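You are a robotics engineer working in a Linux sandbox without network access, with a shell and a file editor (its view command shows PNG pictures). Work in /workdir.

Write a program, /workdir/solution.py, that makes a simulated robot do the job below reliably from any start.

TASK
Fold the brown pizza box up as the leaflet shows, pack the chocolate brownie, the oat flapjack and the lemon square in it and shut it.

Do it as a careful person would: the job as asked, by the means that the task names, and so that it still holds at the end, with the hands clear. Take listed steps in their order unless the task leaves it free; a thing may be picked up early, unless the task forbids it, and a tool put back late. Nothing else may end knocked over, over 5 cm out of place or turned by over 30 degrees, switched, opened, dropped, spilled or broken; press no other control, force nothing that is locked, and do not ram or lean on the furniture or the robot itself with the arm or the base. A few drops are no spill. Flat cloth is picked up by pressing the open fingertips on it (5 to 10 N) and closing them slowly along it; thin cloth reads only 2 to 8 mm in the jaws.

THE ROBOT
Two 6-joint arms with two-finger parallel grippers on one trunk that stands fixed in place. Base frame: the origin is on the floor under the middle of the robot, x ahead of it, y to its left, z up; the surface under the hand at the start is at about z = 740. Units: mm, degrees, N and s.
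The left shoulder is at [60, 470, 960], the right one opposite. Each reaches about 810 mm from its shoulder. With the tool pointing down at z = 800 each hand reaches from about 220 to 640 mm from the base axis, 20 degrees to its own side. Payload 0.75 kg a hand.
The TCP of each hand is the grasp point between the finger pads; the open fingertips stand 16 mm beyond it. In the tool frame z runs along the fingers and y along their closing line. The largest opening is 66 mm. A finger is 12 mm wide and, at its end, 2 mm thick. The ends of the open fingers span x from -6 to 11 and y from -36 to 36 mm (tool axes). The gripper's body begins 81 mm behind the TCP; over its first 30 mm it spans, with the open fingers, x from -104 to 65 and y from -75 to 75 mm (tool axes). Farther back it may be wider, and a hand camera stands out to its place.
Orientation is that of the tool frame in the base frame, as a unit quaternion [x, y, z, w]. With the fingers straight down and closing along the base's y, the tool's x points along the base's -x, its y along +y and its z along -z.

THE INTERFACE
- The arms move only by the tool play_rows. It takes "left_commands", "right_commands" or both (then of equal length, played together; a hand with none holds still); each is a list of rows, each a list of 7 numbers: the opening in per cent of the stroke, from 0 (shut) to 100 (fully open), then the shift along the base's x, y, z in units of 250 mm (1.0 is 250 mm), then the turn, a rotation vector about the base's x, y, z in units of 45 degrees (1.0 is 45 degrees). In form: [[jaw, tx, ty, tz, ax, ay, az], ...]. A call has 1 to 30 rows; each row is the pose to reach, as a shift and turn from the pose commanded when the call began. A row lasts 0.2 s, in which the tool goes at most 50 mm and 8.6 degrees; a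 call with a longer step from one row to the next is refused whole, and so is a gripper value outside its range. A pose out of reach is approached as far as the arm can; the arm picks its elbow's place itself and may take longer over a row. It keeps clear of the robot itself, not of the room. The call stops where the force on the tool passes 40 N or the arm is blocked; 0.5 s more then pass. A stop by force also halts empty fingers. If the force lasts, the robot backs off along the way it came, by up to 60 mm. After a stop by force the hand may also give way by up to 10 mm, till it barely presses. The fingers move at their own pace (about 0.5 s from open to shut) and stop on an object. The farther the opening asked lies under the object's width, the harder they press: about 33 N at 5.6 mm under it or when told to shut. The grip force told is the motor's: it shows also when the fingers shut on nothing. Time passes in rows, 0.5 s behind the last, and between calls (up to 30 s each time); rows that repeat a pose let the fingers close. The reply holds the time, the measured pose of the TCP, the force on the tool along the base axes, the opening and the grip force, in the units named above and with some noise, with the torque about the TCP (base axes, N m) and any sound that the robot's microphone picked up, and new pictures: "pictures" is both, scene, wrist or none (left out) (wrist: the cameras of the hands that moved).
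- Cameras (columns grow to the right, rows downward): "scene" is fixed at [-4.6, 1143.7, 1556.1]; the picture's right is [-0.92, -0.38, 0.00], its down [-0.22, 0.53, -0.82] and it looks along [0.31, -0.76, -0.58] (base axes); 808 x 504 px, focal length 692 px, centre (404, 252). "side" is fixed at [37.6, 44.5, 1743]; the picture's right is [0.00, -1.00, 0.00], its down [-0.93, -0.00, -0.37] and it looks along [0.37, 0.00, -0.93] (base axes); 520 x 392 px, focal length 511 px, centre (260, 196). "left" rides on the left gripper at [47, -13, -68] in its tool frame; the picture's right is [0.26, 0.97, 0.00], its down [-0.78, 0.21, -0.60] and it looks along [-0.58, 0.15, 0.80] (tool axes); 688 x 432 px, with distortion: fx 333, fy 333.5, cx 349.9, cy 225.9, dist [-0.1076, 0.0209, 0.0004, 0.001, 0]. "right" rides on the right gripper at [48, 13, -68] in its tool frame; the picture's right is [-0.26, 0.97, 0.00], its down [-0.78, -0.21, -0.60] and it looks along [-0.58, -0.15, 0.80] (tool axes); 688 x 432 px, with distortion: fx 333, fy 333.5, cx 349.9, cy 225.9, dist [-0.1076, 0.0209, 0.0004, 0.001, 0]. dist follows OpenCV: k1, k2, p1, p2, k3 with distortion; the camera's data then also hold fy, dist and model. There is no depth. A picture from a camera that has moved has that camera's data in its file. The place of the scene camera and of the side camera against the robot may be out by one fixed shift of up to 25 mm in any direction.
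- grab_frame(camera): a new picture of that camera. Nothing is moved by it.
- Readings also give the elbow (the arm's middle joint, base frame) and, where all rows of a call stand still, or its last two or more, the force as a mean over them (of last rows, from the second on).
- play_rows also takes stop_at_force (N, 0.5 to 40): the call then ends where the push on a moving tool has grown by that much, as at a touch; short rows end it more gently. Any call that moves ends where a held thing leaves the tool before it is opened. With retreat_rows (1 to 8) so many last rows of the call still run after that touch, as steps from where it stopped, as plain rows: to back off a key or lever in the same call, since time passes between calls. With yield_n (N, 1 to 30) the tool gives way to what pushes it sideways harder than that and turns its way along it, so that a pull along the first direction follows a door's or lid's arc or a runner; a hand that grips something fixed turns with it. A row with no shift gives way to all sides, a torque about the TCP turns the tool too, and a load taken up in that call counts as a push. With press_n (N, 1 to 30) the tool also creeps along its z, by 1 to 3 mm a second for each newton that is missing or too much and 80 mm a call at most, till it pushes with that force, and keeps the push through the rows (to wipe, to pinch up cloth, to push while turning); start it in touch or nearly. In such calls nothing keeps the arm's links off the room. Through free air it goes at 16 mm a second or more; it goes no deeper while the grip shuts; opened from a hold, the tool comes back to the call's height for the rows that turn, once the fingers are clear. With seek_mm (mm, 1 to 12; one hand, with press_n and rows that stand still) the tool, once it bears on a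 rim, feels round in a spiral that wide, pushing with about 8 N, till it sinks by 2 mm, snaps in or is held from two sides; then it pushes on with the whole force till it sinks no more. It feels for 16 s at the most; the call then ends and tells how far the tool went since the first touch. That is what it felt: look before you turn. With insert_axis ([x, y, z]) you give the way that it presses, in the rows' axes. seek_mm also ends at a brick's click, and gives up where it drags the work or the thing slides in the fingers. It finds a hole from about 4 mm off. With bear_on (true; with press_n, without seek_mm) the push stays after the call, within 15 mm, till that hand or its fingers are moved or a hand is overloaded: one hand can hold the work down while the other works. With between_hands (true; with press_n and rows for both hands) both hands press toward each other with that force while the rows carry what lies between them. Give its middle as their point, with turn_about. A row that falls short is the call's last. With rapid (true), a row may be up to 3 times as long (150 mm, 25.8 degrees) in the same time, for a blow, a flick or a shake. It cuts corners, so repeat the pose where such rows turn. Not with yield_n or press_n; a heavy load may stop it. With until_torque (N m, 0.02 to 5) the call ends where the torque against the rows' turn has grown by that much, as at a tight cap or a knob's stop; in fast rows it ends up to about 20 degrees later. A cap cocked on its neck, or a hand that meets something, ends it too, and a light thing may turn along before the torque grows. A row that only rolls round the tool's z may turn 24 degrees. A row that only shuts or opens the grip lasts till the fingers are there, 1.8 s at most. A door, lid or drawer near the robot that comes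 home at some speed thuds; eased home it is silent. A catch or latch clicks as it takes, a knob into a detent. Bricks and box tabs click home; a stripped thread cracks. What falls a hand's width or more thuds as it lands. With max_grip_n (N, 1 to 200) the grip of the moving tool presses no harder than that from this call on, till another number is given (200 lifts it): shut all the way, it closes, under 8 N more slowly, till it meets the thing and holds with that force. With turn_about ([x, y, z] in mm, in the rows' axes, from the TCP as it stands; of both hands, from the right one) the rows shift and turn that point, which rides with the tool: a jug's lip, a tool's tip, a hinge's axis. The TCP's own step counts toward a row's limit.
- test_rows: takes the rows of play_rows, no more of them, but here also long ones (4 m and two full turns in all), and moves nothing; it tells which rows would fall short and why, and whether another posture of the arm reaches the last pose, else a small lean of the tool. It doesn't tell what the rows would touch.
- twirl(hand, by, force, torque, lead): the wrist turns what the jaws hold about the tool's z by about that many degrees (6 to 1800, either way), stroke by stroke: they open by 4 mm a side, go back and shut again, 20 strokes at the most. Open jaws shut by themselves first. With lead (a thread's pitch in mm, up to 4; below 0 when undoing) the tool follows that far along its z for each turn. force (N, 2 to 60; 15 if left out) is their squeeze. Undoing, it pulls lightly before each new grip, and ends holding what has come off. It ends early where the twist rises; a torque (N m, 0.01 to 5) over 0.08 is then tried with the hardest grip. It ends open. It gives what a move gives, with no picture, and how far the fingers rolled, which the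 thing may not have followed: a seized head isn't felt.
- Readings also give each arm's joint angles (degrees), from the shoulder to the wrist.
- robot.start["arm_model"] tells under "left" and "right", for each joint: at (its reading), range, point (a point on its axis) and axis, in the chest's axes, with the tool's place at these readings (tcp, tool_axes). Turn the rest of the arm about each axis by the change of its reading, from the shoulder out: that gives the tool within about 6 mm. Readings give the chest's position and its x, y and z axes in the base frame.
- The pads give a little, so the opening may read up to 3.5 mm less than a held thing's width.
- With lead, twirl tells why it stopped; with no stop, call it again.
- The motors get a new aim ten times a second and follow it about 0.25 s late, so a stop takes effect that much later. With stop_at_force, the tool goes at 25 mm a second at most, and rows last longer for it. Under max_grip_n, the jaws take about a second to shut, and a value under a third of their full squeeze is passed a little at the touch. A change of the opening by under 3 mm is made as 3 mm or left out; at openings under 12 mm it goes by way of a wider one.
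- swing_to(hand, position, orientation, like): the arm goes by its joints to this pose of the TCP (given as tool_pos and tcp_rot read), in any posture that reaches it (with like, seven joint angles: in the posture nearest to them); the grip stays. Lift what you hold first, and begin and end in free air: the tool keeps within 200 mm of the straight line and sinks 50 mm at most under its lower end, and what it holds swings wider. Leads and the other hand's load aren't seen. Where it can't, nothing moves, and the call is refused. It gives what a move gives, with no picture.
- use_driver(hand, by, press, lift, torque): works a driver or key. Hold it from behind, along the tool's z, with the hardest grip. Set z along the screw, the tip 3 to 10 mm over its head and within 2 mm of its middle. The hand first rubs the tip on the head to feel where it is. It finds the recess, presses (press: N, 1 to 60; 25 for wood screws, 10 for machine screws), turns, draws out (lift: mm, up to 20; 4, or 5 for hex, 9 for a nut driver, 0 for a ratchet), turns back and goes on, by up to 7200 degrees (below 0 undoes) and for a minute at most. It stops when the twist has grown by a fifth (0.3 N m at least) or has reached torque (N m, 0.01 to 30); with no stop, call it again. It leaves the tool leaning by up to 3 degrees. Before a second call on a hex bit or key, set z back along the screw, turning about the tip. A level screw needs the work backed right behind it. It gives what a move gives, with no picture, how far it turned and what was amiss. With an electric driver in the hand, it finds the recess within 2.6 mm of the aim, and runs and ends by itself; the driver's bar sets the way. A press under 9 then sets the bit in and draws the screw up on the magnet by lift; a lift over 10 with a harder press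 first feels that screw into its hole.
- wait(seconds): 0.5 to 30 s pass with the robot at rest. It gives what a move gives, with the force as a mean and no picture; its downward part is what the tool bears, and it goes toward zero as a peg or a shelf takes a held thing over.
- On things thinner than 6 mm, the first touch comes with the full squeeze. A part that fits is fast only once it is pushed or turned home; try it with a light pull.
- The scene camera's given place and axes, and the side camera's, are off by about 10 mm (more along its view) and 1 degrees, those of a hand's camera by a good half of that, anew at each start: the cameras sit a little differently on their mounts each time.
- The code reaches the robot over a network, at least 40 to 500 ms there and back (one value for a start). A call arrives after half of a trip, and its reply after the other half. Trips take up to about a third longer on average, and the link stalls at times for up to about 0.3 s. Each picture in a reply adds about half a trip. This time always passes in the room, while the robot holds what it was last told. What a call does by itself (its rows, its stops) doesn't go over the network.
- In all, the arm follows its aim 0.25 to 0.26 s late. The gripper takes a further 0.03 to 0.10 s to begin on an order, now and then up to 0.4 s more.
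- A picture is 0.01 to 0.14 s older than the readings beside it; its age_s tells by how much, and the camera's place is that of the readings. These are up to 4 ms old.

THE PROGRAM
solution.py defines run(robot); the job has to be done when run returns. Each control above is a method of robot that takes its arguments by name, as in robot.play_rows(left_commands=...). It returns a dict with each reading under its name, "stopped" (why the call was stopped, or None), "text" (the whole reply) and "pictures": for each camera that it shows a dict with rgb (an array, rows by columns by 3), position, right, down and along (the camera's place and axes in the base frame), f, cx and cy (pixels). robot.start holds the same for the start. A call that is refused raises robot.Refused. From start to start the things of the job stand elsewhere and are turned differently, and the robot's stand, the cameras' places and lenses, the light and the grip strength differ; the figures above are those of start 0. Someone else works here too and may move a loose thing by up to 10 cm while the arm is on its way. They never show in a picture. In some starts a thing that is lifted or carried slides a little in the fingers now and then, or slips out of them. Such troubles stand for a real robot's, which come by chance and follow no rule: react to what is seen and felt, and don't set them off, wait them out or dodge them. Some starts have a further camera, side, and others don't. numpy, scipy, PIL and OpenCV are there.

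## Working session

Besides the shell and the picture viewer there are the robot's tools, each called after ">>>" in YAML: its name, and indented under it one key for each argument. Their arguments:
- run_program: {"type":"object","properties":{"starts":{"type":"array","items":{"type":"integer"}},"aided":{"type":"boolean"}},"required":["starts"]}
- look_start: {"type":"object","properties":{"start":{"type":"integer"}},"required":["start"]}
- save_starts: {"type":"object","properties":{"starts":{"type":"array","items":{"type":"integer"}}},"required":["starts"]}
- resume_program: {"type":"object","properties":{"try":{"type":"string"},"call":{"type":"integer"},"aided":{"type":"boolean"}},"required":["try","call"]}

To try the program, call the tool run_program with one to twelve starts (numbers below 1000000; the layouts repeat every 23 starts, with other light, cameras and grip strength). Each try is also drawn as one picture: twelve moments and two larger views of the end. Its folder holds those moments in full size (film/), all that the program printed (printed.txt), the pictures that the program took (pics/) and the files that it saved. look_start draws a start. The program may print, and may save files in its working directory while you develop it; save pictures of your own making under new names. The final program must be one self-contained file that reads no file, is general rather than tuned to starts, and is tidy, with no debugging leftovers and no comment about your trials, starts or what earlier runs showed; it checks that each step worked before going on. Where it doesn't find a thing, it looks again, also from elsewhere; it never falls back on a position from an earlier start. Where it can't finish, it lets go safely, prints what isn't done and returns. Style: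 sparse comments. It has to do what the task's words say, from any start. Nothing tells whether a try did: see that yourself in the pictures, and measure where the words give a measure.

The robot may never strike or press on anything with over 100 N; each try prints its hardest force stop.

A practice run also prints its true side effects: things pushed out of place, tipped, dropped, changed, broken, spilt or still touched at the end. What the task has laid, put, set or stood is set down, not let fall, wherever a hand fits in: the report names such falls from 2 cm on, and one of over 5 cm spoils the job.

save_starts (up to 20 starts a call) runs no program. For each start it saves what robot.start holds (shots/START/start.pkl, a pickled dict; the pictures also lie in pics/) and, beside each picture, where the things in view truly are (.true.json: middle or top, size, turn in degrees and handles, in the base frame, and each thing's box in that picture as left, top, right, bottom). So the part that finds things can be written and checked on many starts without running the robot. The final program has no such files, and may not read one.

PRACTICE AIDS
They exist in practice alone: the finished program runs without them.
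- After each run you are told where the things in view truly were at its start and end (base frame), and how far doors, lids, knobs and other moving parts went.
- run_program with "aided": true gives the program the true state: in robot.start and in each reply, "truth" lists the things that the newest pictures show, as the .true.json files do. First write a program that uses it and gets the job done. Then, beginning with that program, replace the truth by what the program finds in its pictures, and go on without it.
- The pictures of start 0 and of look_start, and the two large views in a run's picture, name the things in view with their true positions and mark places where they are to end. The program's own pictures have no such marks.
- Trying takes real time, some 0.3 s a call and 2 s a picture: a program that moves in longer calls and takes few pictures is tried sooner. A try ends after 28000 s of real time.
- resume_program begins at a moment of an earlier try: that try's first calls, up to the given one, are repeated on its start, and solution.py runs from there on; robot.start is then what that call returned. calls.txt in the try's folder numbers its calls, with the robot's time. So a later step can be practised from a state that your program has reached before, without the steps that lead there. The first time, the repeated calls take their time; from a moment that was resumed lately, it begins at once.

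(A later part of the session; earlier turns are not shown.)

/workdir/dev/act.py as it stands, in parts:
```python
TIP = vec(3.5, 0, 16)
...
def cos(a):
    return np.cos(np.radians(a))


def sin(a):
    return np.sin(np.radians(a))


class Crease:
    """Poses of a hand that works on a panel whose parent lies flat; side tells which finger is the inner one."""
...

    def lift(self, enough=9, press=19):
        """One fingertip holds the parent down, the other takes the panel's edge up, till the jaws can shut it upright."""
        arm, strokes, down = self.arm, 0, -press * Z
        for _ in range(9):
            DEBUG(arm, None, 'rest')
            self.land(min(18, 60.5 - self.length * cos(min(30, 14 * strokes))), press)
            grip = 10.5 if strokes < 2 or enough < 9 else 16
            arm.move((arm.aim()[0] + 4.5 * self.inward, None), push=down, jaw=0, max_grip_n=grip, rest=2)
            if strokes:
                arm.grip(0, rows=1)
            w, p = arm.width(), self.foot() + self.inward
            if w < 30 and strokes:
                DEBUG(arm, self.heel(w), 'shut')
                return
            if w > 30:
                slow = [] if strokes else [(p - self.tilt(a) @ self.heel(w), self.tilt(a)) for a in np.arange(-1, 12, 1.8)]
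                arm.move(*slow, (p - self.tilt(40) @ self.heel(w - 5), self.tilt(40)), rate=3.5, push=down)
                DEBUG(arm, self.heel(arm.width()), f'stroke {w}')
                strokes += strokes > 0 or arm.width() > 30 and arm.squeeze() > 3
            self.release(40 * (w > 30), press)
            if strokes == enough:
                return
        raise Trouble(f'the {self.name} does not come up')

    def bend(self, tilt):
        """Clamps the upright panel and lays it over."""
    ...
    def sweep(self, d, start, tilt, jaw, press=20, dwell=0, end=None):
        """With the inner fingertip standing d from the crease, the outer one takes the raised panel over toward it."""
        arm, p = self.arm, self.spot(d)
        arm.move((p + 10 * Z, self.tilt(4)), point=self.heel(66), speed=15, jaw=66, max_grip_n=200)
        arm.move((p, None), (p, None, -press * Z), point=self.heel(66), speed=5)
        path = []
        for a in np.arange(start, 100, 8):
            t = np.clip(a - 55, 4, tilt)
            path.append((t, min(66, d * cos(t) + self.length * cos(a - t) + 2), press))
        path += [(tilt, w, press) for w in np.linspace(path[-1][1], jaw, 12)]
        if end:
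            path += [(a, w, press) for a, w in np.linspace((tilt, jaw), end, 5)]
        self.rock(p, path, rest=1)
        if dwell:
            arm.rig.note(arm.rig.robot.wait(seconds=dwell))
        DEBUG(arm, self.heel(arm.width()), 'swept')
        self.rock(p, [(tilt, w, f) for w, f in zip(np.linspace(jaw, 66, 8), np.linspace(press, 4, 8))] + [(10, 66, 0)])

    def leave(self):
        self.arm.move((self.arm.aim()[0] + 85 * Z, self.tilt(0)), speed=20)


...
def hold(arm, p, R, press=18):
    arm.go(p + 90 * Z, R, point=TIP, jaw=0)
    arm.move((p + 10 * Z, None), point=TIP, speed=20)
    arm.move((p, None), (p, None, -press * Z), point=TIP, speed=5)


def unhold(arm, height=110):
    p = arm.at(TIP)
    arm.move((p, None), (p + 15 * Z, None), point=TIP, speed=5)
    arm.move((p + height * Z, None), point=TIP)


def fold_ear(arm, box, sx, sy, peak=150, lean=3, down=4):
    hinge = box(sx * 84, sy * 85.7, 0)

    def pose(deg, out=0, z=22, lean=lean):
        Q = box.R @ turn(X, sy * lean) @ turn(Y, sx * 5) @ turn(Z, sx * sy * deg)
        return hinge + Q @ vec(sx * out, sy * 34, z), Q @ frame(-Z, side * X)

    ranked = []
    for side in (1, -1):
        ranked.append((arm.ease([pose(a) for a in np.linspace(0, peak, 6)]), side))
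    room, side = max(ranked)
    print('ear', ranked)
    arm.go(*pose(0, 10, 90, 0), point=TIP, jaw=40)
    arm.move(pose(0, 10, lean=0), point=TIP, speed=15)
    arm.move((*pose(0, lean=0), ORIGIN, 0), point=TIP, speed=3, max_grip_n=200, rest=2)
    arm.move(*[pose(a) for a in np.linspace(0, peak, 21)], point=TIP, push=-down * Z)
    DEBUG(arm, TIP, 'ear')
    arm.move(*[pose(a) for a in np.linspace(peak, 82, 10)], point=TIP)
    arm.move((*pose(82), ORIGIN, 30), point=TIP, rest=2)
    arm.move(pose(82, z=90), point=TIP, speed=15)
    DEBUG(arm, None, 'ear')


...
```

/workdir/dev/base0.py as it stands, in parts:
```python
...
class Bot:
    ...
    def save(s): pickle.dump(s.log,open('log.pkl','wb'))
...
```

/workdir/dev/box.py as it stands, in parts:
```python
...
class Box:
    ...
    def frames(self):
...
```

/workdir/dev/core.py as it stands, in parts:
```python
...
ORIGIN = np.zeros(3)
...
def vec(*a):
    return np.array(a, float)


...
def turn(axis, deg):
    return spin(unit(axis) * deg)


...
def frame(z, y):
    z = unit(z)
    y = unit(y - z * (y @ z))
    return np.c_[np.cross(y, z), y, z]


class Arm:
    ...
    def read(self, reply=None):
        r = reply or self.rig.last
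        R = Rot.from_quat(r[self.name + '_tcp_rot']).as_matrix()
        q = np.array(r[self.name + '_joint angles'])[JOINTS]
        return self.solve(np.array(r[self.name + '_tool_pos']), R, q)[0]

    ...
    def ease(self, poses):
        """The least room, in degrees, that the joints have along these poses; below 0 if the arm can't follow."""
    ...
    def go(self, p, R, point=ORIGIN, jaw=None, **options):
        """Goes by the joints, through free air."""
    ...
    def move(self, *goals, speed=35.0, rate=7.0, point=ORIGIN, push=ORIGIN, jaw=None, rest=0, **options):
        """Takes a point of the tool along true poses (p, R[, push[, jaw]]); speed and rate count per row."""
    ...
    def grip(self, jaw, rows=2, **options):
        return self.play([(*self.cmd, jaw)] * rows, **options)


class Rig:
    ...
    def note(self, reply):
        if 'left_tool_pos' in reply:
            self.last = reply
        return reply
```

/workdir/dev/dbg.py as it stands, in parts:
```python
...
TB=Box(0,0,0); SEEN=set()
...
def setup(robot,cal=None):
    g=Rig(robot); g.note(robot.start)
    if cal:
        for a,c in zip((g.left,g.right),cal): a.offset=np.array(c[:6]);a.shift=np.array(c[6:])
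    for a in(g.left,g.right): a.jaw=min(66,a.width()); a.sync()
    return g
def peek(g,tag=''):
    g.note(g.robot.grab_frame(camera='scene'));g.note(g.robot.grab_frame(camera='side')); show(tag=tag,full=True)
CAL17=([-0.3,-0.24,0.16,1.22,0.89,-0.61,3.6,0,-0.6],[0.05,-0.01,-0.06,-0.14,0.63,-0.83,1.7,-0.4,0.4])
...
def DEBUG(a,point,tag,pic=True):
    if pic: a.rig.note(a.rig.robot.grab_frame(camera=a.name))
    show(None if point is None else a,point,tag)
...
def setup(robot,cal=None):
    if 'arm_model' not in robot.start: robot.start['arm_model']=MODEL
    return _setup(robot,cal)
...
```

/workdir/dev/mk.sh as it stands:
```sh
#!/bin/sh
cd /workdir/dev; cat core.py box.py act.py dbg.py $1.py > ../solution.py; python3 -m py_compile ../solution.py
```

>>> resume_program:
  try: "048_start17"
  call: 427
  aided: true

```text
start 17: the program ran to its end; ended at 793 s after 65 calls; force stops 0; side effects: none; picture: runs/053_start17/film.png
truly, at the start (base frame, mm): brown pizza box middle [465.0, 60.0, 741.0], turned -6.0 degrees; chocolate brownie middle [407.0, -283.0, 758.0], turned -52.0 degrees; brown pizza box inside top [465.0, 62.0, 743.0], turned -6.0 degrees; oat flapjack middle [476.0, -241.0, 757.0], turned -62.0 degrees; lemon square middle [544.0, -199.0, 757.0], turned -55.0 degrees; brown pizza box left side middle [357.0, 70.0, 741.0], turned to 0.0 degrees (shut 90.0, open 0.0); white serving board middle [476.0, -241.0, 744.0], turned -58.0 degrees; brown pizza box inner wall middle [449.0, -107.0, 741.0], turned to 0.0 degrees (shut 90.0, open 0.0); brown pizza box left back ear middle [368.0, 183.0, 741.0], turned to 0.0 degrees (shut 90.0, open 0.0); brown pizza box wall top middle [451.0, -80.0, 741.0], turned to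 -0.0 degrees (shut 90.0, open 0.0); brown pizza box left front ear middle [346.0, -44.0, 741.0], turned to -0.0 degrees (shut 90.0, open 0.0); brown pizza box front wall middle [454.0, -53.0, 741.0], turned to -0.0 degrees (shut 90.0, open 0.0); brown pizza box back wall middle [476.0, 173.0, 741.0], turned to -0.0 degrees (shut 90.0, open 0.0); brown pizza box left lid wing middle [389.0, 293.0, 741.0], turned to 0.0 degrees (shut 90.0, open 0.0); brown pizza box right front ear middle [561.0, -65.0, 741.0], turned to -0.0 degrees (shut 90.0, open 0.0); brown pizza box lid middle [486.0, 280.0, 741.0], turned to 0.0 degrees (shut 90.0, open 0.0)
truly, at the end (base frame, mm): brown pizza box middle [418.0, 116.0, 742.0], turned 5.0 degrees; chocolate brownie middle [407.0, -283.0, 758.0], turned -52.0 degrees; brown pizza box inside top [418.0, 117.0, 743.0], turned 5.0 degrees; oat flapjack middle [476.0, -241.0, 757.0], turned -62.0 degrees; lemon square middle [544.0, -199.0, 757.0], turned -55.0 degrees; brown pizza box lid flap middle [391.0, 438.0, 749.0], turned to 21.9 degrees (shut 90.0, open 0.0); brown pizza box lid middle [399.0, 336.0, 741.0], turned to 0.0 degrees (shut 90.0, open 0.0); brown pizza box right lid wing middle [496.0, 348.0, 746.0], turned to 15.3 degrees (shut 90.0, open 0.0); brown pizza box left lid wing middle [302.0, 331.0, 747.0], turned to 16.3 degrees (shut 90.0, open 0.0); brown pizza box back wall middle [409.0, 229.0, 742.0], turned to -0.0 degrees (shut 90.0, open 0.0); brown pizza box right back ear middle [468.0, 213.0, 766.0], turned to 75.7 degrees (shut 90.0, open 0.0); brown pizza box left back ear middle [352.0, 203.0, 766.0], turned to 76.1 degrees (shut 90.0, open 0.0); white serving board middle [476.0, -241.0, 744.0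], turned -58.0 degrees; brown pizza box wall top middle [426.0, 30.0, 789.0], turned to 91.2 degrees (shut 90.0, open 0.0); brown pizza box front wall middle [426.0, 27.0, 766.0], turned to 89.4 degrees (shut 90.0, open 0.0); brown pizza box inner wall middle [425.0, 34.0, 766.0], turned to 87.9 degrees (shut 90.0, open 0.0)
truly, parts that move: brown pizza box left side turns from 90 (shut) to 0 (open) degrees: 0 at the start, 0 to 89.3 on the way, 89.3 at the end; brown pizza box inner wall turns from 90 (shut) to 0 (open) degrees: 0 at the start, 0 to 87.9 on the way, 87.9 at the end; brown pizza box left back ear turns from 90 (shut) to 0 (open) degrees: 0 at the start, 0 to 76.1 on the way, 76.1 at the end; brown pizza box wall top turns from 90 (shut) to 0 (open) degrees: -0 at the start, -0 to 91.2 on the way, 91.2 at the end; brown pizza box left front ear turns from 90 (shut) to 0 (open) degrees: -0 at the start, -0 to 89.6 on the way, 89.6 at the end; brown pizza box front wall turns from 90 (shut) to 0 (open) degrees: -0 at the start, -0 to 89.4 on the way, 89.4 at the end; brown pizza box back wall turns from 90 (shut) to 0 (open) degrees: -0 at the start, -0 to -0 on the way, -0 at the end; brown pizza box left lid wing turns from 90 (shut) to 0 (open) degrees: 0 at the start, 0 to 16.3 on the way, 16.3 at the end
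4  box 419,111,1 LS=89 RS=89 FW=89 WT=91 IW=88 LFE=90 LBE=76 RBE=76
left wing 25 30 0 -1
left wing g17 r4 a0 -2.6: 54/6 z2.6,0.2 F24 | 53.5/5 z2.6,1.4 | 53.5/16 F25 > 37/0 F10 ang 16
15 rest box 421,110,1 LW=16
right wing 25 10 -8 -1
right wing g17 r4 a0 -2.6: 58/9 z3.0,0.4 F15 | 57.8/9 z2.9,1.1 | 49.5/9 F11 > 0/0 F1 ang 3
26 rest box 420,110,2 RW=3
right wing g20 r6 a0 -2.6: 59/9 z2.8,0.5 F13 | 59.4/9 z2.7,1.1 | 46.5/9 F13 > 35/19 F10 ang 41
35 rest box 422,107,4 RW=15
flap 28 0 0 -1
flap g17 r4 a0 -2.6: 64/5 z2.6,-0.1 F27 | 55.4/5 z2.9,1.1 | 51.8/10 F13 > 6/0 F3 ang 0
46 rest box 420,112,5
flap g20 r6 a0 -2.6: 62/6 z2.5,-0.3 F30 | 56.8/9 z2.9,1.0 | 52.1/12 F16 > 0/1 F2 ang 3
55 rest box 418,116,5 FL=2
flap g14 r6 a0 -2.6: 61/7 z2.6,-0.3 F25 | 56.8/8 z2.9,1.1 | 56.8/13 F16 > 43/6 F19 ang 47
64 rest FL=22
65  box 418,116,5 LS=89 RS=89 FW=89 WT=91 IW=88 FL=22 LW=16 RW=15 LFE=90 LBE=76 RBE=76
```

```bash
cd /workdir; python3 - <<'EOF'
s=open('dev/act.py').read()
s=s.replace("def lift(self, enough=9, press=19):","def lift(self, enough=9, press=19, strokes=0):").replace("arm, strokes, down = self.arm, 0, -press * Z","arm, down = self.arm, -press * Z")
open('dev/act.py','w').write(s)
EOF
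cat > dev/e30.py <<'EOF'
@guard
def run(robot):
    g=setup(robot,CAL17); L,R=g.left,g.right; peek(g)
    for n,places,end in(('left wing',(10,30,-10),(32,18)),('right wing',(10,30,-10),(28,16)),('flap',(0,20,-20),(24,14))):
        c=Crease(L,TB,n,places,39); c.lift(strokes=1); c.bend(44); DEBUG(L,None,'bent'); c.sweep(42,68,38,22,press=18,end=end); c.leave(); DEBUG(L,None,'rest')
    peek(g)
EOF
sh dev/mk.sh e30
```

```text
(no output)
```

>>> resume_program:
  try: "053_start17"
  call: 65
  aided: true

```text
start 17: the program ran to its end; ended at 372 s after 167 calls; force stops 0; side effects: none; picture: runs/054_start17/film.png
truly, at the start (base frame, mm): brown pizza box middle [465.0, 60.0, 741.0], turned -6.0 degrees; chocolate brownie middle [407.0, -283.0, 758.0], turned -52.0 degrees; brown pizza box inside top [465.0, 62.0, 743.0], turned -6.0 degrees; oat flapjack middle [476.0, -241.0, 757.0], turned -62.0 degrees; lemon square middle [544.0, -199.0, 757.0], turned -55.0 degrees; brown pizza box left side middle [357.0, 70.0, 741.0], turned to 0.0 degrees (shut 90.0, open 0.0); white serving board middle [476.0, -241.0, 744.0], turned -58.0 degrees; brown pizza box inner wall middle [449.0, -107.0, 741.0], turned to 0.0 degrees (shut 90.0, open 0.0); brown pizza box left back ear middle [368.0, 183.0, 741.0], turned to 0.0 degrees (shut 90.0, open 0.0); brown pizza box wall top middle [451.0, -80.0, 741.0], turned to -0.0 degrees (shut 90.0, open 0.0); brown pizza box left front ear middle [346.0, -44.0, 741.0], turned to -0.0 degrees (shut 90.0, open 0.0); brown pizza box front wall middle [454.0, -53.0, 741.0], turned to -0.0 degrees (shut 90.0, open 0.0); brown pizza box back wall middle [476.0, 173.0, 741.0], turned to -0.0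 degrees (shut 90.0, open 0.0); brown pizza box left lid wing middle [389.0, 293.0, 741.0], turned to 0.0 degrees (shut 90.0, open 0.0); brown pizza box right front ear middle [561.0, -65.0, 741.0], turned to -0.0 degrees (shut 90.0, open 0.0); brown pizza box lid middle [486.0, 280.0, 741.0], turned to 0.0 degrees (shut 90.0, open 0.0)
truly, at the end (base frame, mm): brown pizza box middle [377.0, 163.0, 742.0], turned 0.0 degrees; chocolate brownie middle [407.0, -283.0, 758.0], turned -52.0 degrees; brown pizza box inside top [377.0, 164.0, 743.0], turned 0.0 degrees; oat flapjack middle [476.0, -241.0, 757.0], turned -62.0 degrees; lemon square middle [544.0, -199.0, 757.0], turned -55.0 degrees; brown pizza box lid flap middle [375.0, 469.0, 761.0], turned to 86.8 degrees (shut 90.0, open 0.0); brown pizza box left lid wing middle [294.0, 387.0, 760.0], turned to 82.3 degrees (shut 90.0, open 0.0); brown pizza box lid middle [376.0, 384.0, 741.0], turned to 0.0 degrees (shut 90.0, open 0.0); brown pizza box right lid wing middle [457.0, 388.0, 760.0], turned to 83.3 degrees (shut 90.0, open 0.0); brown pizza box back wall middle [376.0, 276.0, 742.0], turned to -0.0 degrees (shut 90.0, open 0.0); brown pizza box left back ear middle [283.0, 275.0, 764.0], turned to 0.0 degrees (shut 90.0, open 0.0); brown pizza box right back ear middle [484.0, 276.0, 744.0], turned to 0.4 degrees (shut 90.0, open 0.0); white serving board middle [476.0, -241.0, 744.0], turned -58.0 degrees; brown pizza box left side middle [283.0, 162.0, 764.0], turned to 67.3 degrees (shut 90.0, open 0.0); brown pizza box inner wall middle [378.0, -5.0, 742.0], turned to 0.0 degrees (shut 90.0, open 0.0); brown pizza box right side middle [485.0, 163.0, 744.0], turned to 6.3 degrees (shut 90.0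, open 0.0)
truly, parts that move: brown pizza box left side turns from 90 (shut) to 0 (open) degrees: 0 at the start, 0 to 131.1 on the way, 67.3 at the end; brown pizza box inner wall turns from 90 (shut) to 0 (open) degrees: 0 at the start, 0 to 0 on the way, 0 at the end; brown pizza box left back ear turns from 90 (shut) to 0 (open) degrees: 0 at the start, 0 to 0 on the way, 0 at the end; brown pizza box wall top turns from 90 (shut) to 0 (open) degrees: -0 at the start, -0 to -0 on the way, 0 at the end; brown pizza box left front ear turns from 90 (shut) to 0 (open) degrees: -0 at the start, -0.2 to -0 on the way, -0.2 at the end; brown pizza box front wall turns from 90 (shut) to 0 (open) degrees: -0 at the start, -0 to 0.3 on the way, 0 at the end; brown pizza box back wall turns from 90 (shut) to 0 (open) degrees: -0 at the start, -0.1 to 0.1 on the way, -0 at the end; brown pizza box left lid wing turns from 90 (shut) to 0 (open) degrees: 0 at the start, 0 to 152.8 on the way, 82.3 at the end
4  box 380,193,-5 LS=68 RS=6
left wing 23 -10 0 1
6 rest box 379,194,-5
12 stroke 56.4 l[-61 213   2] F[-8  2 24] w48/6 box 378,194,-5 LW=59
15 rest box 379,194,-5 LW=26
22 stroke 46.2 l[-77 211   5] F[-9  0 24] w28/14 box 380,192,-6 LW=76
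25 rest box 381,192,-6 LW=34
30 shut l[-68 210   3] F[ 5  1 16] w15/7 box 376,193,-6 LW=77
33 deep l[-80 211   5] F[-11   0  16] w6/33 box 385,191,-6 LW=120
36 bent box 387,191,-6 LW=64
40 swept l[-44 210   3] F[ 0  0 17] w17/0 box 389,191,-6 LW=153
43 rest box 394,190,-6 LW=83
right wing 27 -10 -15 -1
45 rest
52 stroke 60.4 l[ 58 210   3] F[2 0 6] w18/0 box 398,190,-7
55 rest box 397,190,-7
61 stroke 46.9 l[ 81 211   3] F[3 0 8] w0/0 box 394,190,-6
64 rest box 390,192,-7
70 stroke 42.2 l[ 83 210   3] F[4 1 9] w0/18 box 388,191,-6
73 rest box 388,190,-6
79 stroke 40.6 l[ 79 210   2] F[3 0 9] w0/24 box 385,191,-6 RW=2
82 rest box 384,191,-6
88 stroke 43.9 l[ 81 209   3] F[ 7 -1 18] w36/15 box 382,189,-4 RW=45
91 rest box 381,189,-5 RW=17
97 stroke 36.0 l[ 78 210   3] F[ 4  0 23] w35/15 box 381,187,-4 RW=62
100 rest RW=28
105 shut l[ 74 210   3] F[ 1 -1 16] w23/7 box 383,187,-4 RW=53
108 deep l[ 76 214   5] F[ 3 -2 12] w3/33 box 382,187,-4 RW=126
111 bent box 376,188,-3 RW=66
115 swept l[ 46 210   3] F[-1  2 10] w16/0 box 371,188,-2 RW=156
118 rest box 370,189,-2 RW=83
flap 36 -20 0 -1
120 rest
126 stroke 54.8 l[-22 298   3] F[-1  6 15] w42/5 box 371,186,-2 FL=46
129 rest box 371,182,-1 FL=24
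135 stroke 49.8 l[-22 303   6] F[-4  7 19] w28/10 box 371,180,-1 FL=73
138 rest box 371,179,-1 FL=32
144 stroke 31.7 l[-19 299   3] F[-4  2  7] w2/15 box 372,176,0 FL=127
147 rest box 371,173,-1 FL=65
152 shut l[-20 285   3] F[ 0 -8 26] w24/5 box 371,178,-1 FL=74
155 deep l[-20 302   4] F[-7  2 13] w2/33 box 376,165,0 FL=131
158 bent FL=69
162 swept l[-22 266   3] F[ 3  0 12] w12/0 box 376,166,0 FL=166
165 rest box 377,163,0 FL=87
167  box 377,163,0 LS=67 RS=6 FL=87 LW=82 RW=83
```

```bash
cd /workdir; tail -2 runs/053_start17/calls.txt | cut -c1-150; sed -i 's/press=18,end=end)/press=18,end=end,dwell=30)/' dev/e30.py; sed -i 's/(32,18))/(28,16))/' dev/e30.py; sh dev/mk.sh e30
```

```text
491 791.5 s grab_frame
492 793.1 s play_rows
```

>>> resume_program:
  try: "053_start17"
  call: 492
  aided: true

```text
start 17: the program ran to its end; ended at 1044 s after 108 calls; force stops 0; side effects: none; picture: runs/055_start17/film.png
truly, at the start (base frame, mm): brown pizza box middle [465.0, 60.0, 741.0], turned -6.0 degrees; chocolate brownie middle [407.0, -283.0, 758.0], turned -52.0 degrees; brown pizza box inside top [465.0, 62.0, 743.0], turned -6.0 degrees; oat flapjack middle [476.0, -241.0, 757.0], turned -62.0 degrees; lemon square middle [544.0, -199.0, 757.0], turned -55.0 degrees; brown pizza box left side middle [357.0, 70.0, 741.0], turned to 0.0 degrees (shut 90.0, open 0.0); white serving board middle [476.0, -241.0, 744.0], turned -58.0 degrees; brown pizza box inner wall middle [449.0, -107.0, 741.0], turned to 0.0 degrees (shut 90.0, open 0.0); brown pizza box left back ear middle [368.0, 183.0, 741.0], turned to 0.0 degrees (shut 90.0, open 0.0); brown pizza box wall top middle [451.0, -80.0, 741.0], turned to -0.0 degrees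 (shut 90.0, open 0.0); brown pizza box left front ear middle [346.0, -44.0, 741.0], turned to -0.0 degrees (shut 90.0, open 0.0); brown pizza box front wall middle [454.0, -53.0, 741.0], turned to -0.0 degrees (shut 90.0, open 0.0); brown pizza box back wall middle [476.0, 173.0, 741.0], turned to -0.0 degrees (shut 90.0, open 0.0); brown pizza box left lid wing middle [389.0, 293.0, 741.0], turned to 0.0 degrees (shut 90.0, open 0.0); brown pizza box right front ear middle [561.0, -65.0, 741.0], turned to -0.0 degrees (shut 90.0, open 0.0); brown pizza box lid middle [486.0, 280.0, 741.0], turned to 0.0 degrees (shut 90.0, open 0.0)
truly, at the end (base frame, mm): brown pizza box middle [433.0, 98.0, 742.0], turned 9.0 degrees; chocolate brownie middle [407.0, -283.0, 758.0], turned -52.0 degrees; brown pizza box inside top [433.0, 99.0, 743.0], turned 9.0 degrees; oat flapjack middle [476.0, -241.0, 757.0], turned -62.0 degrees; lemon square middle [544.0, -199.0, 757.0], turned -55.0 degrees; brown pizza box lid flap middle [385.0, 396.0, 761.0], turned to 98.8 degrees (shut 90.0, open 0.0); brown pizza box left lid wing middle [319.0, 306.0, 760.0], turned to 91.6 degrees (shut 90.0, open 0.0); brown pizza box lid middle [398.0, 316.0, 741.0], turned to 0.0 degrees (shut 90.0, open 0.0); brown pizza box right lid wing middle [474.0, 332.0, 760.0], turned to 96.0 degrees (shut 90.0, open 0.0); brown pizza box back wall middle [415.0, 209.0, 742.0], turned to -0.0 degrees (shut 90.0, open 0.0); brown pizza box left back ear middle [361.0, 179.0, 766.0], turned to 75.8 degrees (shut 90.0, open 0.0); brown pizza box right back ear middle [476.0, 198.0, 766.0], turned to 75.4 degrees (shut 90.0, open 0.0); white serving board middle [476.0, -241.0, 744.0], turned -58.0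 degrees; brown pizza box wall top middle [447.0, 13.0, 789.0], turned to 91.1 degrees (shut 90.0, open 0.0); brown pizza box left side middle [350.0, 84.0, 766.0], turned to 89.3 degrees (shut 90.0, open 0.0); brown pizza box front wall middle [448.0, 9.0, 766.0], turned to 89.4 degrees (shut 90.0, open 0.0)
truly, parts that move: brown pizza box left side turns from 90 (shut) to 0 (open) degrees: 0 at the start, 0 to 89.3 on the way, 89.3 at the end; brown pizza box inner wall turns from 90 (shut) to 0 (open) degrees: 0 at the start, 0 to 88 on the way, 88 at the end; brown pizza box left back ear turns from 90 (shut) to 0 (open) degrees: 0 at the start, 0 to 76.1 on the way, 75.8 at the end; brown pizza box wall top turns from 90 (shut) to 0 (open) degrees: -0 at the start, -0 to 91.2 on the way, 91.1 at the end; brown pizza box left front ear turns from 90 (shut) to 0 (open) degrees: -0 at the start, -0 to 89.6 on the way, 89.6 at the end; brown pizza box front wall turns from 90 (shut) to 0 (open) degrees: -0 at the start, -0 to 89.4 on the way, 89.4 at the end; brown pizza box back wall turns from 90 (shut) to 0 (open) degrees: -0 at the start, -0.1 to -0 on the way, -0 at the end; brown pizza box left lid wing turns from 90 (shut) to 0 (open) degrees: 0 at the start, 0 to 153.3 on the way, 91.6 at the end
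4  box 418,116,5 FW=89 WT=91 FL=22 LW=16 RW=15 LFE=90 LBE=76 RBE=76
left wing 27 30 0 1
6 rest LS=89 RS=89
12 stroke 52.5 l[-64 251   3] F[-8  2 22] w41/6 LW=74
15 rest box 420,116,5 LW=36
21 stroke 32.3 l[-77 251   3] F[-9  3  5] w3/16 box 416,115,4 LW=123
24 rest box 418,115,4 LW=65
31 shut l[-62 251   3] F[ 2  1 18] w18/12 box 411,115,5 LW=88
34 deep l[-78 252   5] F[-11   1  14] w6/33 box 425,114,5 LW=121
37 bent box 425,115,5 LW=68
42 swept l[-47 252   3] F[-4  0 16] w16/0 box 427,114,4 LW=153
45 rest box 431,112,4 LW=92
right wing 27 30 -8 -1
47 rest
53 stroke 56.1 l[ 79 252   3] F[ 7 -2 10] w35/8 box 428,111,6 RW=59
56 rest box 428,110,6 RW=32
61 shut l[ 65 251   3] F[ 0  0 18] w29/7 box 430,111,5 RW=57
64 deep l[ 81 255   7] F[ 4 -2 15] w10/33 box 424,111,6 RW=115
67 bent box 420,111,7 RW=62
72 swept l[ 39 252   3] F[-2  3 10] w16/0 box 418,111,7 RW=160
75 rest box 417,111,8 RW=96
flap 31 -20 0 -1
77 rest IW=88
83 stroke 50.8 l[-21 291   3] F[-2  3 13] w33/4 box 417,114,8 FL=87
86 rest box 419,104,8 FL=41
92 shut l[-19 286   3] F[ 0 -7 18] w27/7 box 418,108,8 FL=71
95 deep l[-19 302   5] F[-2  5 13] w2/33 box 432,101,10 FL=128
98 bent box 432,100,9 FL=67
103 swept l[-20 266   3] F[ 1  1 14] w13/2 FL=164
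106 rest box 433,98,9 FL=99
108  box 433,98,9 LS=89 RS=89 FW=89 WT=91 IW=88 FL=99 LW=92 RW=96 LFE=90 LBE=76 RBE=75
```

```bash
cd /workdir; tail -1 runs/055_start17/calls.txt | cut -c1-150; cat >> dev/act.py <<'EOF'


def lid_pose(box, back, lid, p, Q):
    """A pose that rides on the lid, given as the lid lies flat."""
    shape = Box(box.x, box.y, box.yaw)
    shape.angle.update(back=back, lid=lid)
    R, t = shape.frames()['lid']
    return R @ p + t, R @ Q


def raise_lid(g, box):
    L, R = g.left, g.right
    hold(R, box(-20, -25, 3), box.R @ turn(X, 28) @ frame(-Z, Y), 18)
    DEBUG(R, TIP, 'hold')
    p = vec(-80, 255, 14)
    path = [(a, 0) for a in np.linspace(0, 90, 19)] + [(90, 5), (90, 10)]
    turns = [turn(X, -42) @ frame(-Z, s * X) for s in (1, -1)]
    rooms = [L.ease([lid_pose(box, *a, p - Q @ TIP, Q) for a in path]) for Q in turns]
    print(rooms)
    Q = turns[np.argmax(rooms)]
    L.go(*lid_pose(box, 0, 0, p + 70 * Z, Q), point=TIP, jaw=30)
    L.move(lid_pose(box, 0, 0, p, Q), point=TIP, speed=15)
    L.grip(0, rows=3, max_grip_n=200)
    for part in (path[:5], path[5:10], path[10:15], path[15:]):
        L.move(*[lid_pose(box, *a, p, Q) for a in part], point=TIP)
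        DEBUG(L, TIP, 'lid')
    g.note(g.robot.wait(seconds=20))
    L.move(*[lid_pose(box, a, 0, p, Q) for a in np.linspace(90, 55, 8)], point=TIP)
    L.grip(30)
    L.move(lid_pose(box, 55, 0, p + vec(0, 20, 60), Q), point=TIP, speed=15)
    DEBUG(L, TIP, 'let go')
    unhold(R)
EOF
cat > dev/e31.py <<'EOF'
@guard
def run(robot):
    g=setup(robot,CAL17); L,R=g.left,g.right; peek(g)
    raise_lid(g,TB); peek(g)
EOF
sh dev/mk.sh e31
```

```text
600 1043.8 s grab_frame
```

>>> resume_program:
  try: "055_start17"
  call: 600
  aided: true

```text
start 17: the program ran to its end; ended at 1066 s after 17 calls; force stops 0; side effects: bake box is still touched; bake box left dust is still touched; bake box flap is still touched; picture: runs/056_start17/film.png
truly, at the start (base frame, mm): brown pizza box middle [465.0, 60.0, 741.0], turned -6.0 degrees; chocolate brownie middle [407.0, -283.0, 758.0], turned -52.0 degrees; brown pizza box inside top [465.0, 62.0, 743.0], turned -6.0 degrees; oat flapjack middle [476.0, -241.0, 757.0], turned -62.0 degrees; lemon square middle [544.0, -199.0, 757.0], turned -55.0 degrees; brown pizza box left side middle [357.0, 70.0, 741.0], turned to 0.0 degrees (shut 90.0, open 0.0); white serving board middle [476.0, -241.0, 744.0], turned -58.0 degrees; brown pizza box inner wall middle [449.0, -107.0, 741.0], turned to 0.0 degrees (shut 90.0, open 0.0); brown pizza box left back ear middle [368.0, 183.0, 741.0], turned to 0.0 degrees (shut 90.0, open 0.0); brown pizza box wall top middle [451.0, -80.0, 741.0], turned to -0.0 degrees (shut 90.0, open 0.0); brown pizza box left front ear middle [346.0, -44.0, 741.0], turned to -0.0 degrees (shut 90.0, open 0.0); brown pizza box front wall middle [454.0, -53.0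, 741.0], turned to -0.0 degrees (shut 90.0, open 0.0); brown pizza box back wall middle [476.0, 173.0, 741.0], turned to -0.0 degrees (shut 90.0, open 0.0); brown pizza box left lid wing middle [389.0, 293.0, 741.0], turned to 0.0 degrees (shut 90.0, open 0.0); brown pizza box right front ear middle [561.0, -65.0, 741.0], turned to -0.0 degrees (shut 90.0, open 0.0); brown pizza box lid middle [486.0, 280.0, 741.0], turned to 0.0 degrees (shut 90.0, open 0.0)
truly, at the end (base frame, mm): brown pizza box middle [434.0, 99.0, 748.0], turned 10.0 degrees; chocolate brownie middle [407.0, -283.0, 758.0], turned -52.0 degrees; brown pizza box inside top [434.0, 101.0, 749.0], turned 10.0 degrees; oat flapjack middle [476.0, -241.0, 757.0], turned -62.0 degrees; lemon square middle [544.0, -199.0, 757.0], turned -55.0 degrees; brown pizza box left lid wing middle [333.0, 218.0, 866.0], turned to 88.8 degrees (shut 90.0, open 0.0); brown pizza box inner wall middle [448.0, 17.0, 768.0], turned to 100.0 degrees (shut 90.0, open 0.0); brown pizza box front wall middle [450.0, 10.0, 766.0], turned to 89.5 degrees (shut 90.0, open 0.0); brown pizza box wall top middle [449.0, 11.0, 790.0], turned to 79.0 degrees (shut 90.0, open 0.0); brown pizza box left front ear middle [394.0, 4.0, 767.0], turned to 90.1 degrees (shut 90.0, open 0.0); brown pizza box left side middle [351.0, 83.0, 772.0], turned to 88.2 degrees (shut 90.0, open 0.0); brown pizza box lid flap middle [409.0, 250.0, 944.0], turned to 89.5 degrees (shut 90.0, open 0.0); brown pizza box lid middle [409.0, 249.0, 858.0], turned to 48.4 degrees (shut 90.0, open 0.0); brown pizza box right side middle [518.0, 112.0, 772.0], turned to 88.1 degrees (shut 90.0, open 0.0); brown pizza box left back ear middle [362.0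, 177.0, 779.0], turned to 78.7 degrees (shut 90.0, open 0.0); brown pizza box back wall middle [416.0, 208.0, 765.0], turned to 23.5 degrees (shut 90.0, open 0.0)
truly, parts that move: brown pizza box left side turns from 90 (shut) to 0 (open) degrees: 0 at the start, 0 to 89.3 on the way, 88.2 at the end; brown pizza box inner wall turns from 90 (shut) to 0 (open) degrees: 0 at the start, 0 to 100 on the way, 100 at the end; brown pizza box left back ear turns from 90 (shut) to 0 (open) degrees: 0 at the start, 0 to 78.7 on the way, 78.7 at the end; brown pizza box wall top turns from 90 (shut) to 0 (open) degrees: -0 at the start, -0 to 91.2 on the way, 79 at the end; brown pizza box left front ear turns from 90 (shut) to 0 (open) degrees: -0 at the start, -0 to 90.1 on the way, 90.1 at the end; brown pizza box front wall turns from 90 (shut) to 0 (open) degrees: -0 at the start, -0 to 89.5 on the way, 89.5 at the end; brown pizza box back wall turns from 90 (shut) to 0 (open) degrees: -0 at the start, -0.1 to 23.5 on the way, 23.5 at the end; brown pizza box left lid wing turns from 90 (shut) to 0 (open) degrees: 0 at the start, 0 to 153.3 on the way, 88.8 at the end
4  box 433,98,9 LS=89 FW=89 WT=91 FL=99 LW=92 RW=96 LBE=76 RBE=75
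8 hold r[-21 -26   3] F[ 8  5 26] w0/24 box 434,99,9 RS=89 IW=88
[-1, -1]
13 lid l[-81 241  67] F[  1  -2 -11] w2/33 BW=14 LID=7 FL=91 LW=90
15 lid l[-78 205 122] F[-5  8 -9] w2/33 box 434,99,10 z4 t3 WT=85 IW=94 BW=18 LID=27 LFE=90 LBE=77 RBE=77
17 lid l[-78 146 155] F[-10  22  -8] w2/33 box 434,99,10 z6 t4 LS=88 RS=88 WT=79 IW=100 BW=23 LID=49 FL=90 LW=89 LBE=79
TROUBLE the left hand cannot reach [344. 150. 906.]
```

```bash
cd /workdir; ls runs/056_start17/film | tail -5; ls runs/056_start17/pics | tail; python3 - <<'EOF'
from PIL import Image
im=Image.open('runs/056_start17/film.png'); print(im.size)
EOF
```

```text
07_1038s.png
08_1038s.png
09_1046s.png
10_1046s.png
11_1066s.png
671_side.json
671_side.png
675_right.json
675_right.png
680_left.json
680_left.png
682_left.json
682_left.png
684_left.json
684_left.png
(1280, 1000)
```

```bash
cd /workdir; python3 - <<'EOF'
from PIL import Image
im=Image.open('runs/056_start17/film.png'); im.crop((0,600,1280,1000)).save('tmp/a.png')
EOF
```

```text
(no output)
```

View /workdir/tmp/a.png

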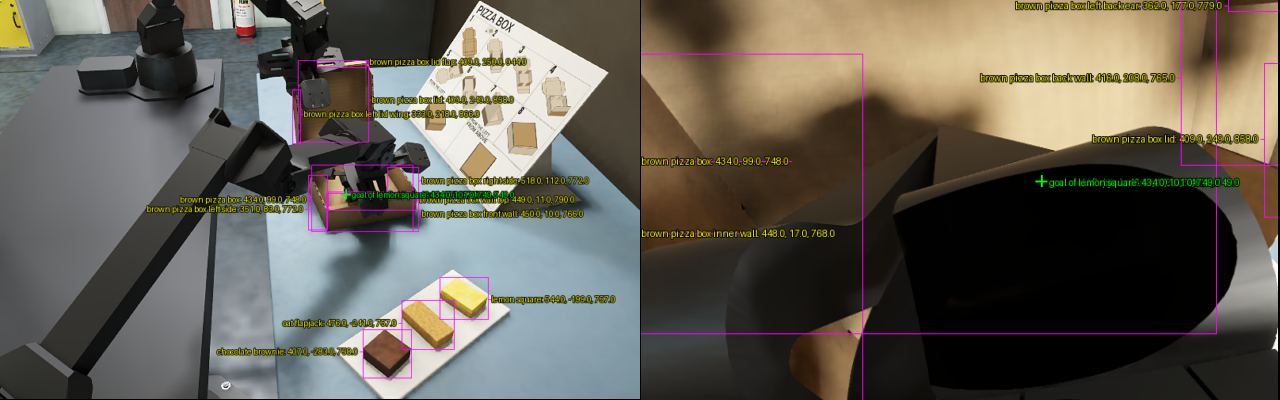

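```bash
cd /workdir; cat > tmp/q.py <<'EOF'
import pickle,sys,numpy as np
np.set_printoptions(suppress=True,precision=1,linewidth=200)
L=pickle.load(open(f'runs/{sys.argv[1]}/log.pkl','rb'))
for i in range(int(sys.argv[2]),min(len(L),int(sys.argv[3]))):
    r=L[i]
    if 'left_tool_pos' in r: print(i,'L',np.array(r['left_tool_pos']),np.array(r['left_force']),r['left_wrist_torque'],'R',np.array(r['right_tool_pos']),np.array(r['right_force']),r['right_wrist_torque'],r.get('stopped'))
EOF
python3 tmp/q.py 056_start17 6 20; python3 - <<'EOF'
import pickle
L=pickle.load(open('/workdir/runs/056_start17/log.pkl','rb'))
for x in L[-1]['truth']:
    if 'back wall' in x['name'] or x['name'].endswith('lid'): print(x)
EOF
```

```text
6 L [365.1 389.4 849.8] [-0.1 -0.2 -2.9] [-0.06, -0.15, 0.02] R [421.3  63.  764.6] [-6.  -7.1  3.6] [-0.13, 0.04, 0.09] None
7 L [365.3 389.4 850.1] [ 0.  -0.6 -2.7] [-0.09, -0.19, -0.01] R [422.6  64.5 756.4] [ 6.7  6.1 25.6] [-0.04, 0.39, 0.12] None
9 L [309.2 348.8 834.5] [ 6.5  0.4 -4. ] [-0.1, 0.11, -0.14] R [422.6  64.6 756.4] [ 3.3  3.7 25.6] [-0.02, 0.32, 0.18] None
10 L [307.6 346.6 765.9] [-6.2 -0.3 10.9] [0.54, -0.35, -0.04] R [422.6  64.6 756.4] [ 3.6  3.1 23.9] [0.06, 0.35, 0.12] None
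11 L [307.9 347.2 764.5] [-4.8  1.1 13.3] [0.54, 0.07, 0.02] R [422.7  64.6 756.4] [ 3.4  2.8 25.2] [-0.01, 0.31, 0.12] None
12 L [314.8 328.1 821.7] [  1.5  -1.5 -10.7] [0.4, -0.25, 0.19] R [422.5  64.7 756.5] [ 2.4  1.3 26.6] [0.08, 0.21, 0.04] None
14 L [323.1 281.9 877.9] [-5.9  7.5 -9. ] [0.44, -0.28, -0.07] R [422.5  64.8 759.3] [ 0.9 -2.7 30.2] [0.11, 0.21, 0.11] None
16 L [334.3 216.7 906.5] [-14.1  19.5  -8. ] [1.33, -0.68, -0.82] R [423.3  64.8 760.8] [ 0.7 -2.  30.6] [0.03, 0.29, 0.13] None
{'name': 'brown pizza box lid', 'centre': [409.0, 249.0, 858.0], 'moves': 'turns', 'axis': [0.99, 0.17, 0.0], 'pivot': [413.0, 229.0, 776.0], 'now': 48.6, 'shut_open': [90.0, 0.0]}
{'name': 'brown pizza box back wall', 'centre': [416.0, 208.0, 765.0], 'moves': 'turns', 'axis': [0.99, 0.17, 0.0], 'pivot': [420.0, 187.0, 754.0], 'now': 23.3, 'shut_open': [90.0, 0.0]}
```

```bash
cd /workdir; python3 - <<'EOF'
s=open('dev/act.py').read()
s=s[:s.index('def raise_lid')]
s=s.replace("def fold_ear(arm, box, sx, sy, peak=150, lean=3, down=4):","def fold_ear(arm, box, sx, sy, peak=150, lean=3, down=4, start=0, dwell=0):")
s=s.replace("for a in np.linspace(0, peak, 6)]","for a in np.linspace(start, peak, 6)]").replace("pose(0, 10, 90, 0)","pose(start, 10, 90, 0)").replace("pose(0, 10, lean=0)","pose(start, 10, lean=0)").replace("pose(0, lean=0)","pose(start, lean=0)").replace("np.linspace(0, peak, 21)","np.linspace(start, peak, 21)")
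s=s.replace("""    DEBUG(arm, TIP, 'ear')
    arm.move(*[pose(a) for a in np.linspace(peak, 82, 10)], point=TIP)
    arm.move((*pose(82), ORIGIN, 30), point=TIP, rest=2)
    arm.move(pose(82, z=90), point=TIP, speed=15)""","""    if dwell:
        arm.rig.note(arm.rig.robot.wait(seconds=dwell))
    DEBUG(arm, TIP, 'ear')
    arm.move(*[pose(a) for a in np.linspace(peak, 90, 10)], point=TIP)
    arm.move((*pose(90), ORIGIN, 30), point=TIP, rest=2)
    arm.move(pose(90, z=90), point=TIP, speed=15)""")
s+='''def lift_lid(L, box):
    p, path = vec(-80, 245, 14), np.linspace(0, 55, 12)
    turns = [turn(X, -35) @ frame(-Z, s * X) for s in (1, -1)]
    rooms = [L.ease([lid_pose(box, a, 0, p - Q @ TIP, Q) for a in path]) for Q in turns]
    print(rooms)
    Q = turns[np.argmax(rooms)]
    L.go(*lid_pose(box, 0, 0, p + 70 * Z, Q), point=TIP, jaw=24)
    L.move(lid_pose(box, 0, 0, p, Q), point=TIP, speed=15)
    L.grip(0, rows=3, max_grip_n=15)
    for part in (path[:4], path[4:8], path[8:]):
        L.move(*[lid_pose(box, a, 0, p, Q) for a in part], point=TIP)
        DEBUG(L, TIP, 'lid')
    L.move(*[lid_pose(box, a, 0, p, Q) for a in np.linspace(55, 24, 8)], point=TIP)
    L.grip(24)
    L.move(lid_pose(box, 24, 0, p + vec(0, 20, 60), Q), point=TIP, speed=15)
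    DEBUG(L, TIP, 'let go')


def lid_push(box, angle, side, gap=0.0):
    """Where shut fingers stand to bear the lid from behind at this angle from the table."""
    back, lean = min(angle, 90), np.interp(angle, (0, 100, 180), (42, 42, 15))
    Q = box.R @ turn(X, -lean) @ frame(-Z, side * X)
    up, away = box.R @ vec(0, sin(lean), cos(lean)), box.R @ vec(0, cos(lean), -sin(lean))
    if angle < 90 - lean:
        return lid_pose(box, back, 0, vec(0, 306.5, 0), Q)[0] - 25 * up + (6 + gap) * away, Q
    reach = np.interp(angle, (100, 180), (281.5, 298))
    return lid_pose(box, back, angle - back, vec(0, reach, -gap - 6 * abs(sin(angle + lean))), Q)[0], Q


def push_lid(L, box, start, stops):
    side = max((1, -1), key=lambda s: L.ease([lid_push(box, a, s) for a in np.linspace(start, 180, 12)]))
    p, Q = lid_push(box, start, side, 30)
    L.go(p - 50 * Q[:, 2] + 90 * Z, Q, point=TIP, jaw=0)
    L.move((p - 50 * Q[:, 2], Q), (p, Q), point=TIP, speed=20)
    for end in stops:
        L.move(*[lid_push(box, a, side) for a in np.linspace(start, end, int(abs(end - start) / 4) + 2)], point=TIP)
        DEBUG(L, TIP, f'push {end}')
        start = end
        yield side
'''
open('dev/act.py','w').write(s)
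EOF
cat > dev/e31.py <<'EOF'
@guard
def run(robot):
    g=setup(robot,CAL17); L,R=g.left,g.right; peek(g); box=TB
    hold(R, box(0, -35, 3), box.R @ turn(X, 25) @ frame(-Z, X), 18); DEBUG(R,TIP,'hold')
    for sx in(-1,1): fold_ear(L,TB,sx,1,peak=160,lean=0,down=0,start=76,dwell=30)
    lift_lid(L,TB)
    for side in push_lid(L,TB,20,(45,70,95)): pass
    g.note(robot.wait(seconds=20))
    L.move(*[lid_push(TB,a,side) for a in np.linspace(95,50,10)],lid_push(TB,50,side,30),point=TIP)
    unhold(L,100); unhold(R); peek(g)
EOF
sh dev/mk.sh e31
```

```text
(no output)
```

>>> resume_program:
  try: "055_start17"
  call: 600
  aided: true

```text
start 17: the program ran to its end; ended at 1213 s after 57 calls; force stops 0; side effects: none; picture: runs/057_start17/film.png
truly, at the start (base frame, mm): brown pizza box middle [465.0, 60.0, 741.0], turned -6.0 degrees; chocolate brownie middle [407.0, -283.0, 758.0], turned -52.0 degrees; brown pizza box inside top [465.0, 62.0, 743.0], turned -6.0 degrees; oat flapjack middle [476.0, -241.0, 757.0], turned -62.0 degrees; lemon square middle [544.0, -199.0, 757.0], turned -55.0 degrees; brown pizza box left side middle [357.0, 70.0, 741.0], turned to 0.0 degrees (shut 90.0, open 0.0); white serving board middle [476.0, -241.0, 744.0], turned -58.0 degrees; brown pizza box inner wall middle [449.0, -107.0, 741.0], turned to 0.0 degrees (shut 90.0, open 0.0); brown pizza box left back ear middle [368.0, 183.0, 741.0], turned to 0.0 degrees (shut 90.0, open 0.0); brown pizza box wall top middle [451.0, -80.0, 741.0], turned to -0.0 degrees (shut 90.0, open 0.0); brown pizza box left front ear middle [346.0, -44.0, 741.0], turned to -0.0 degrees (shut 90.0, open 0.0); brown pizza box front wall middle [454.0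, -53.0, 741.0], turned to -0.0 degrees (shut 90.0, open 0.0); brown pizza box back wall middle [476.0, 173.0, 741.0], turned to -0.0 degrees (shut 90.0, open 0.0); brown pizza box left lid wing middle [389.0, 293.0, 741.0], turned to 0.0 degrees (shut 90.0, open 0.0); brown pizza box right front ear middle [561.0, -65.0, 741.0], turned to -0.0 degrees (shut 90.0, open 0.0); brown pizza box lid middle [486.0, 280.0, 741.0], turned to 0.0 degrees (shut 90.0, open 0.0)
truly, at the end (base frame, mm): brown pizza box middle [439.0, 89.0, 741.0], turned 11.0 degrees; chocolate brownie middle [407.0, -283.0, 758.0], turned -52.0 degrees; brown pizza box inside top [439.0, 91.0, 743.0], turned 11.0 degrees; oat flapjack middle [476.0, -241.0, 757.0], turned -62.0 degrees; lemon square middle [544.0, -199.0, 757.0], turned -55.0 degrees; brown pizza box lid flap middle [394.0, 325.0, 893.0], turned to 97.2 degrees (shut 90.0, open 0.0); brown pizza box wall top middle [455.0, 5.0, 790.0], turned to 80.9 degrees (shut 90.0, open 0.0); brown pizza box front wall middle [456.0, 1.0, 766.0], turned to 89.5 degrees (shut 90.0, open 0.0); brown pizza box left side middle [356.0, 73.0, 766.0], turned to 88.7 degrees (shut 90.0, open 0.0); brown pizza box right side middle [522.0, 105.0, 766.0], turned to 88.7 degrees (shut 90.0, open 0.0); brown pizza box lid middle [404.0, 277.0, 825.0], turned to 3.4 degrees (shut 90.0, open 0.0); brown pizza box left back ear middle [366.0, 165.0, 766.0], turned to 84.1 degrees (shut 90.0, open 0.0); brown pizza box right lid wing middle [482.0, 282.0, 841.0], turned to 96.0 degrees (shut 90.0, open 0.0); brown pizza box right back ear middle [479.0, 187.0, 766.0], turned to 84.1 degrees (shut 90.0, open 0.0); brown pizza box left lid wing middle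 [327.0, 253.0, 842.0], turned to 89.9 degrees (shut 90.0, open 0.0); brown pizza box back wall middle [419.0, 196.0, 756.0], turned to 37.2 degrees (shut 90.0, open 0.0)
truly, parts that move: brown pizza box left side turns from 90 (shut) to 0 (open) degrees: 0 at the start, 0 to 89.3 on the way, 88.7 at the end; brown pizza box inner wall turns from 90 (shut) to 0 (open) degrees: 0 at the start, 0 to 98.2 on the way, 98.2 at the end; brown pizza box left back ear turns from 90 (shut) to 0 (open) degrees: 0 at the start, 0 to 140.8 on the way, 84.1 at the end; brown pizza box wall top turns from 90 (shut) to 0 (open) degrees: -0 at the start, -0 to 91.1 on the way, 80.9 at the end; brown pizza box left front ear turns from 90 (shut) to 0 (open) degrees: -0 at the start, -0 to 89.6 on the way, 89.6 at the end; brown pizza box front wall turns from 90 (shut) to 0 (open) degrees: -0 at the start, -0 to 89.5 on the way, 89.5 at the end; brown pizza box back wall turns from 90 (shut) to 0 (open) degrees: -0 at the start, -0.1 to 83.4 on the way, 37.2 at the end; brown pizza box left lid wing turns from 90 (shut) to 0 (open) degrees: 0 at the start, 0 to 91.6 on the way, 89.9 at the end
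4  box 433,98,9 LS=89 FW=89 WT=91 FL=99 LW=92 RW=96 LBE=76 RBE=75
8 hold r[ -1 -31   5] F[15 15 22] w0/25 RS=89 IW=88
ear [(-1, 1), (np.float64(32.91553447552266), -1)]
14 ear l[-63  57  23] F[ 5 -1  4] w4/33 box 431,98,9 WT=89 IW=90 LBE=141
18 ear LBE=82
ear [(np.float64(14.545948020611881), 1), (np.float64(14.531119871900792), -1)]
24 ear l[61 57 23] F[-10   6   7] w5/33 box 441,90,11 WT=81 IW=98 RBE=139
28 ear box 439,91,12 RFE=90 RBE=81
[np.float64(16.41190986380255), np.float64(19.072907425350166)]
33 lid l[-80 237  53] F[ 1 -1 -7] w2/16 BW=12 LID=4 LW=90
35 lid l[-79 211  99] F[-3  5 -4] w2/17 box 438,91,12 BW=28 LID=9 FL=98
37 lid l[-79 171 135] F[-3  7 -2] w2/17 BW=46 LID=10 LBE=86 RBE=85
41 let go l[-80 221 138] F[ 0  0 -5] w24/0 BW=11 LID=-2 LBE=82 RBE=81
45 push 45 l[ -7 235 129] F[ 0  0 -5] w0/26 box 440,90,11 LID=13 LBE=84 RBE=83
47 push 70 l[  0 164 176] F[-3  2 -4] w0/26 LID=14 LFE=90 LBE=87 RBE=87
49 push 95 l[ -2  83 191] F[-6  5  0] w0/26 BW=82 LBE=89
57  box 439,89,11 LS=89 RS=89 FW=90 WT=81 IW=98 BW=37 LID=3 FL=97 LW=90 RW=96 LFE=90 RFE=90 LBE=84 RBE=84
```

```bash
cd /workdir; tail -1 runs/057_start17/calls.txt | cut -c1-100; cat > dev/e32.py <<'EOF'
@guard
def run(robot):
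    g=setup(robot,CAL17); L,R=g.left,g.right; peek(g); box=TB
    hold(R, box(0, -83, 54), box.R @ turn(X, 35) @ frame(-Z, X), 18); DEBUG(R,TIP,'hold')
    for i,side in enumerate(push_lid(L,TB,36,(70,95,115,130,140,150,160,168,175,180))):
        if i==4: 
            p,Q=R.pose(); R.move((p,None),(p-15*Q[:,2],None),speed=5); R.move((p-90*Q[:,2],None)); DEBUG(L,TIP,'alone')
    p,Q=lid_push(TB,180,side)
    for f in(5,10,15,20):
        L.move((p,Q),point=TIP,push=-f*Z,rest=2); DEBUG(L,TIP,f'press {f}')
    unhold(L,100); DEBUG(L,TIP,'up'); g.note(robot.wait(seconds=20)); peek(g)
EOF
sh dev/mk.sh e32
```

```text
657 1212.8 s grab_frame
```

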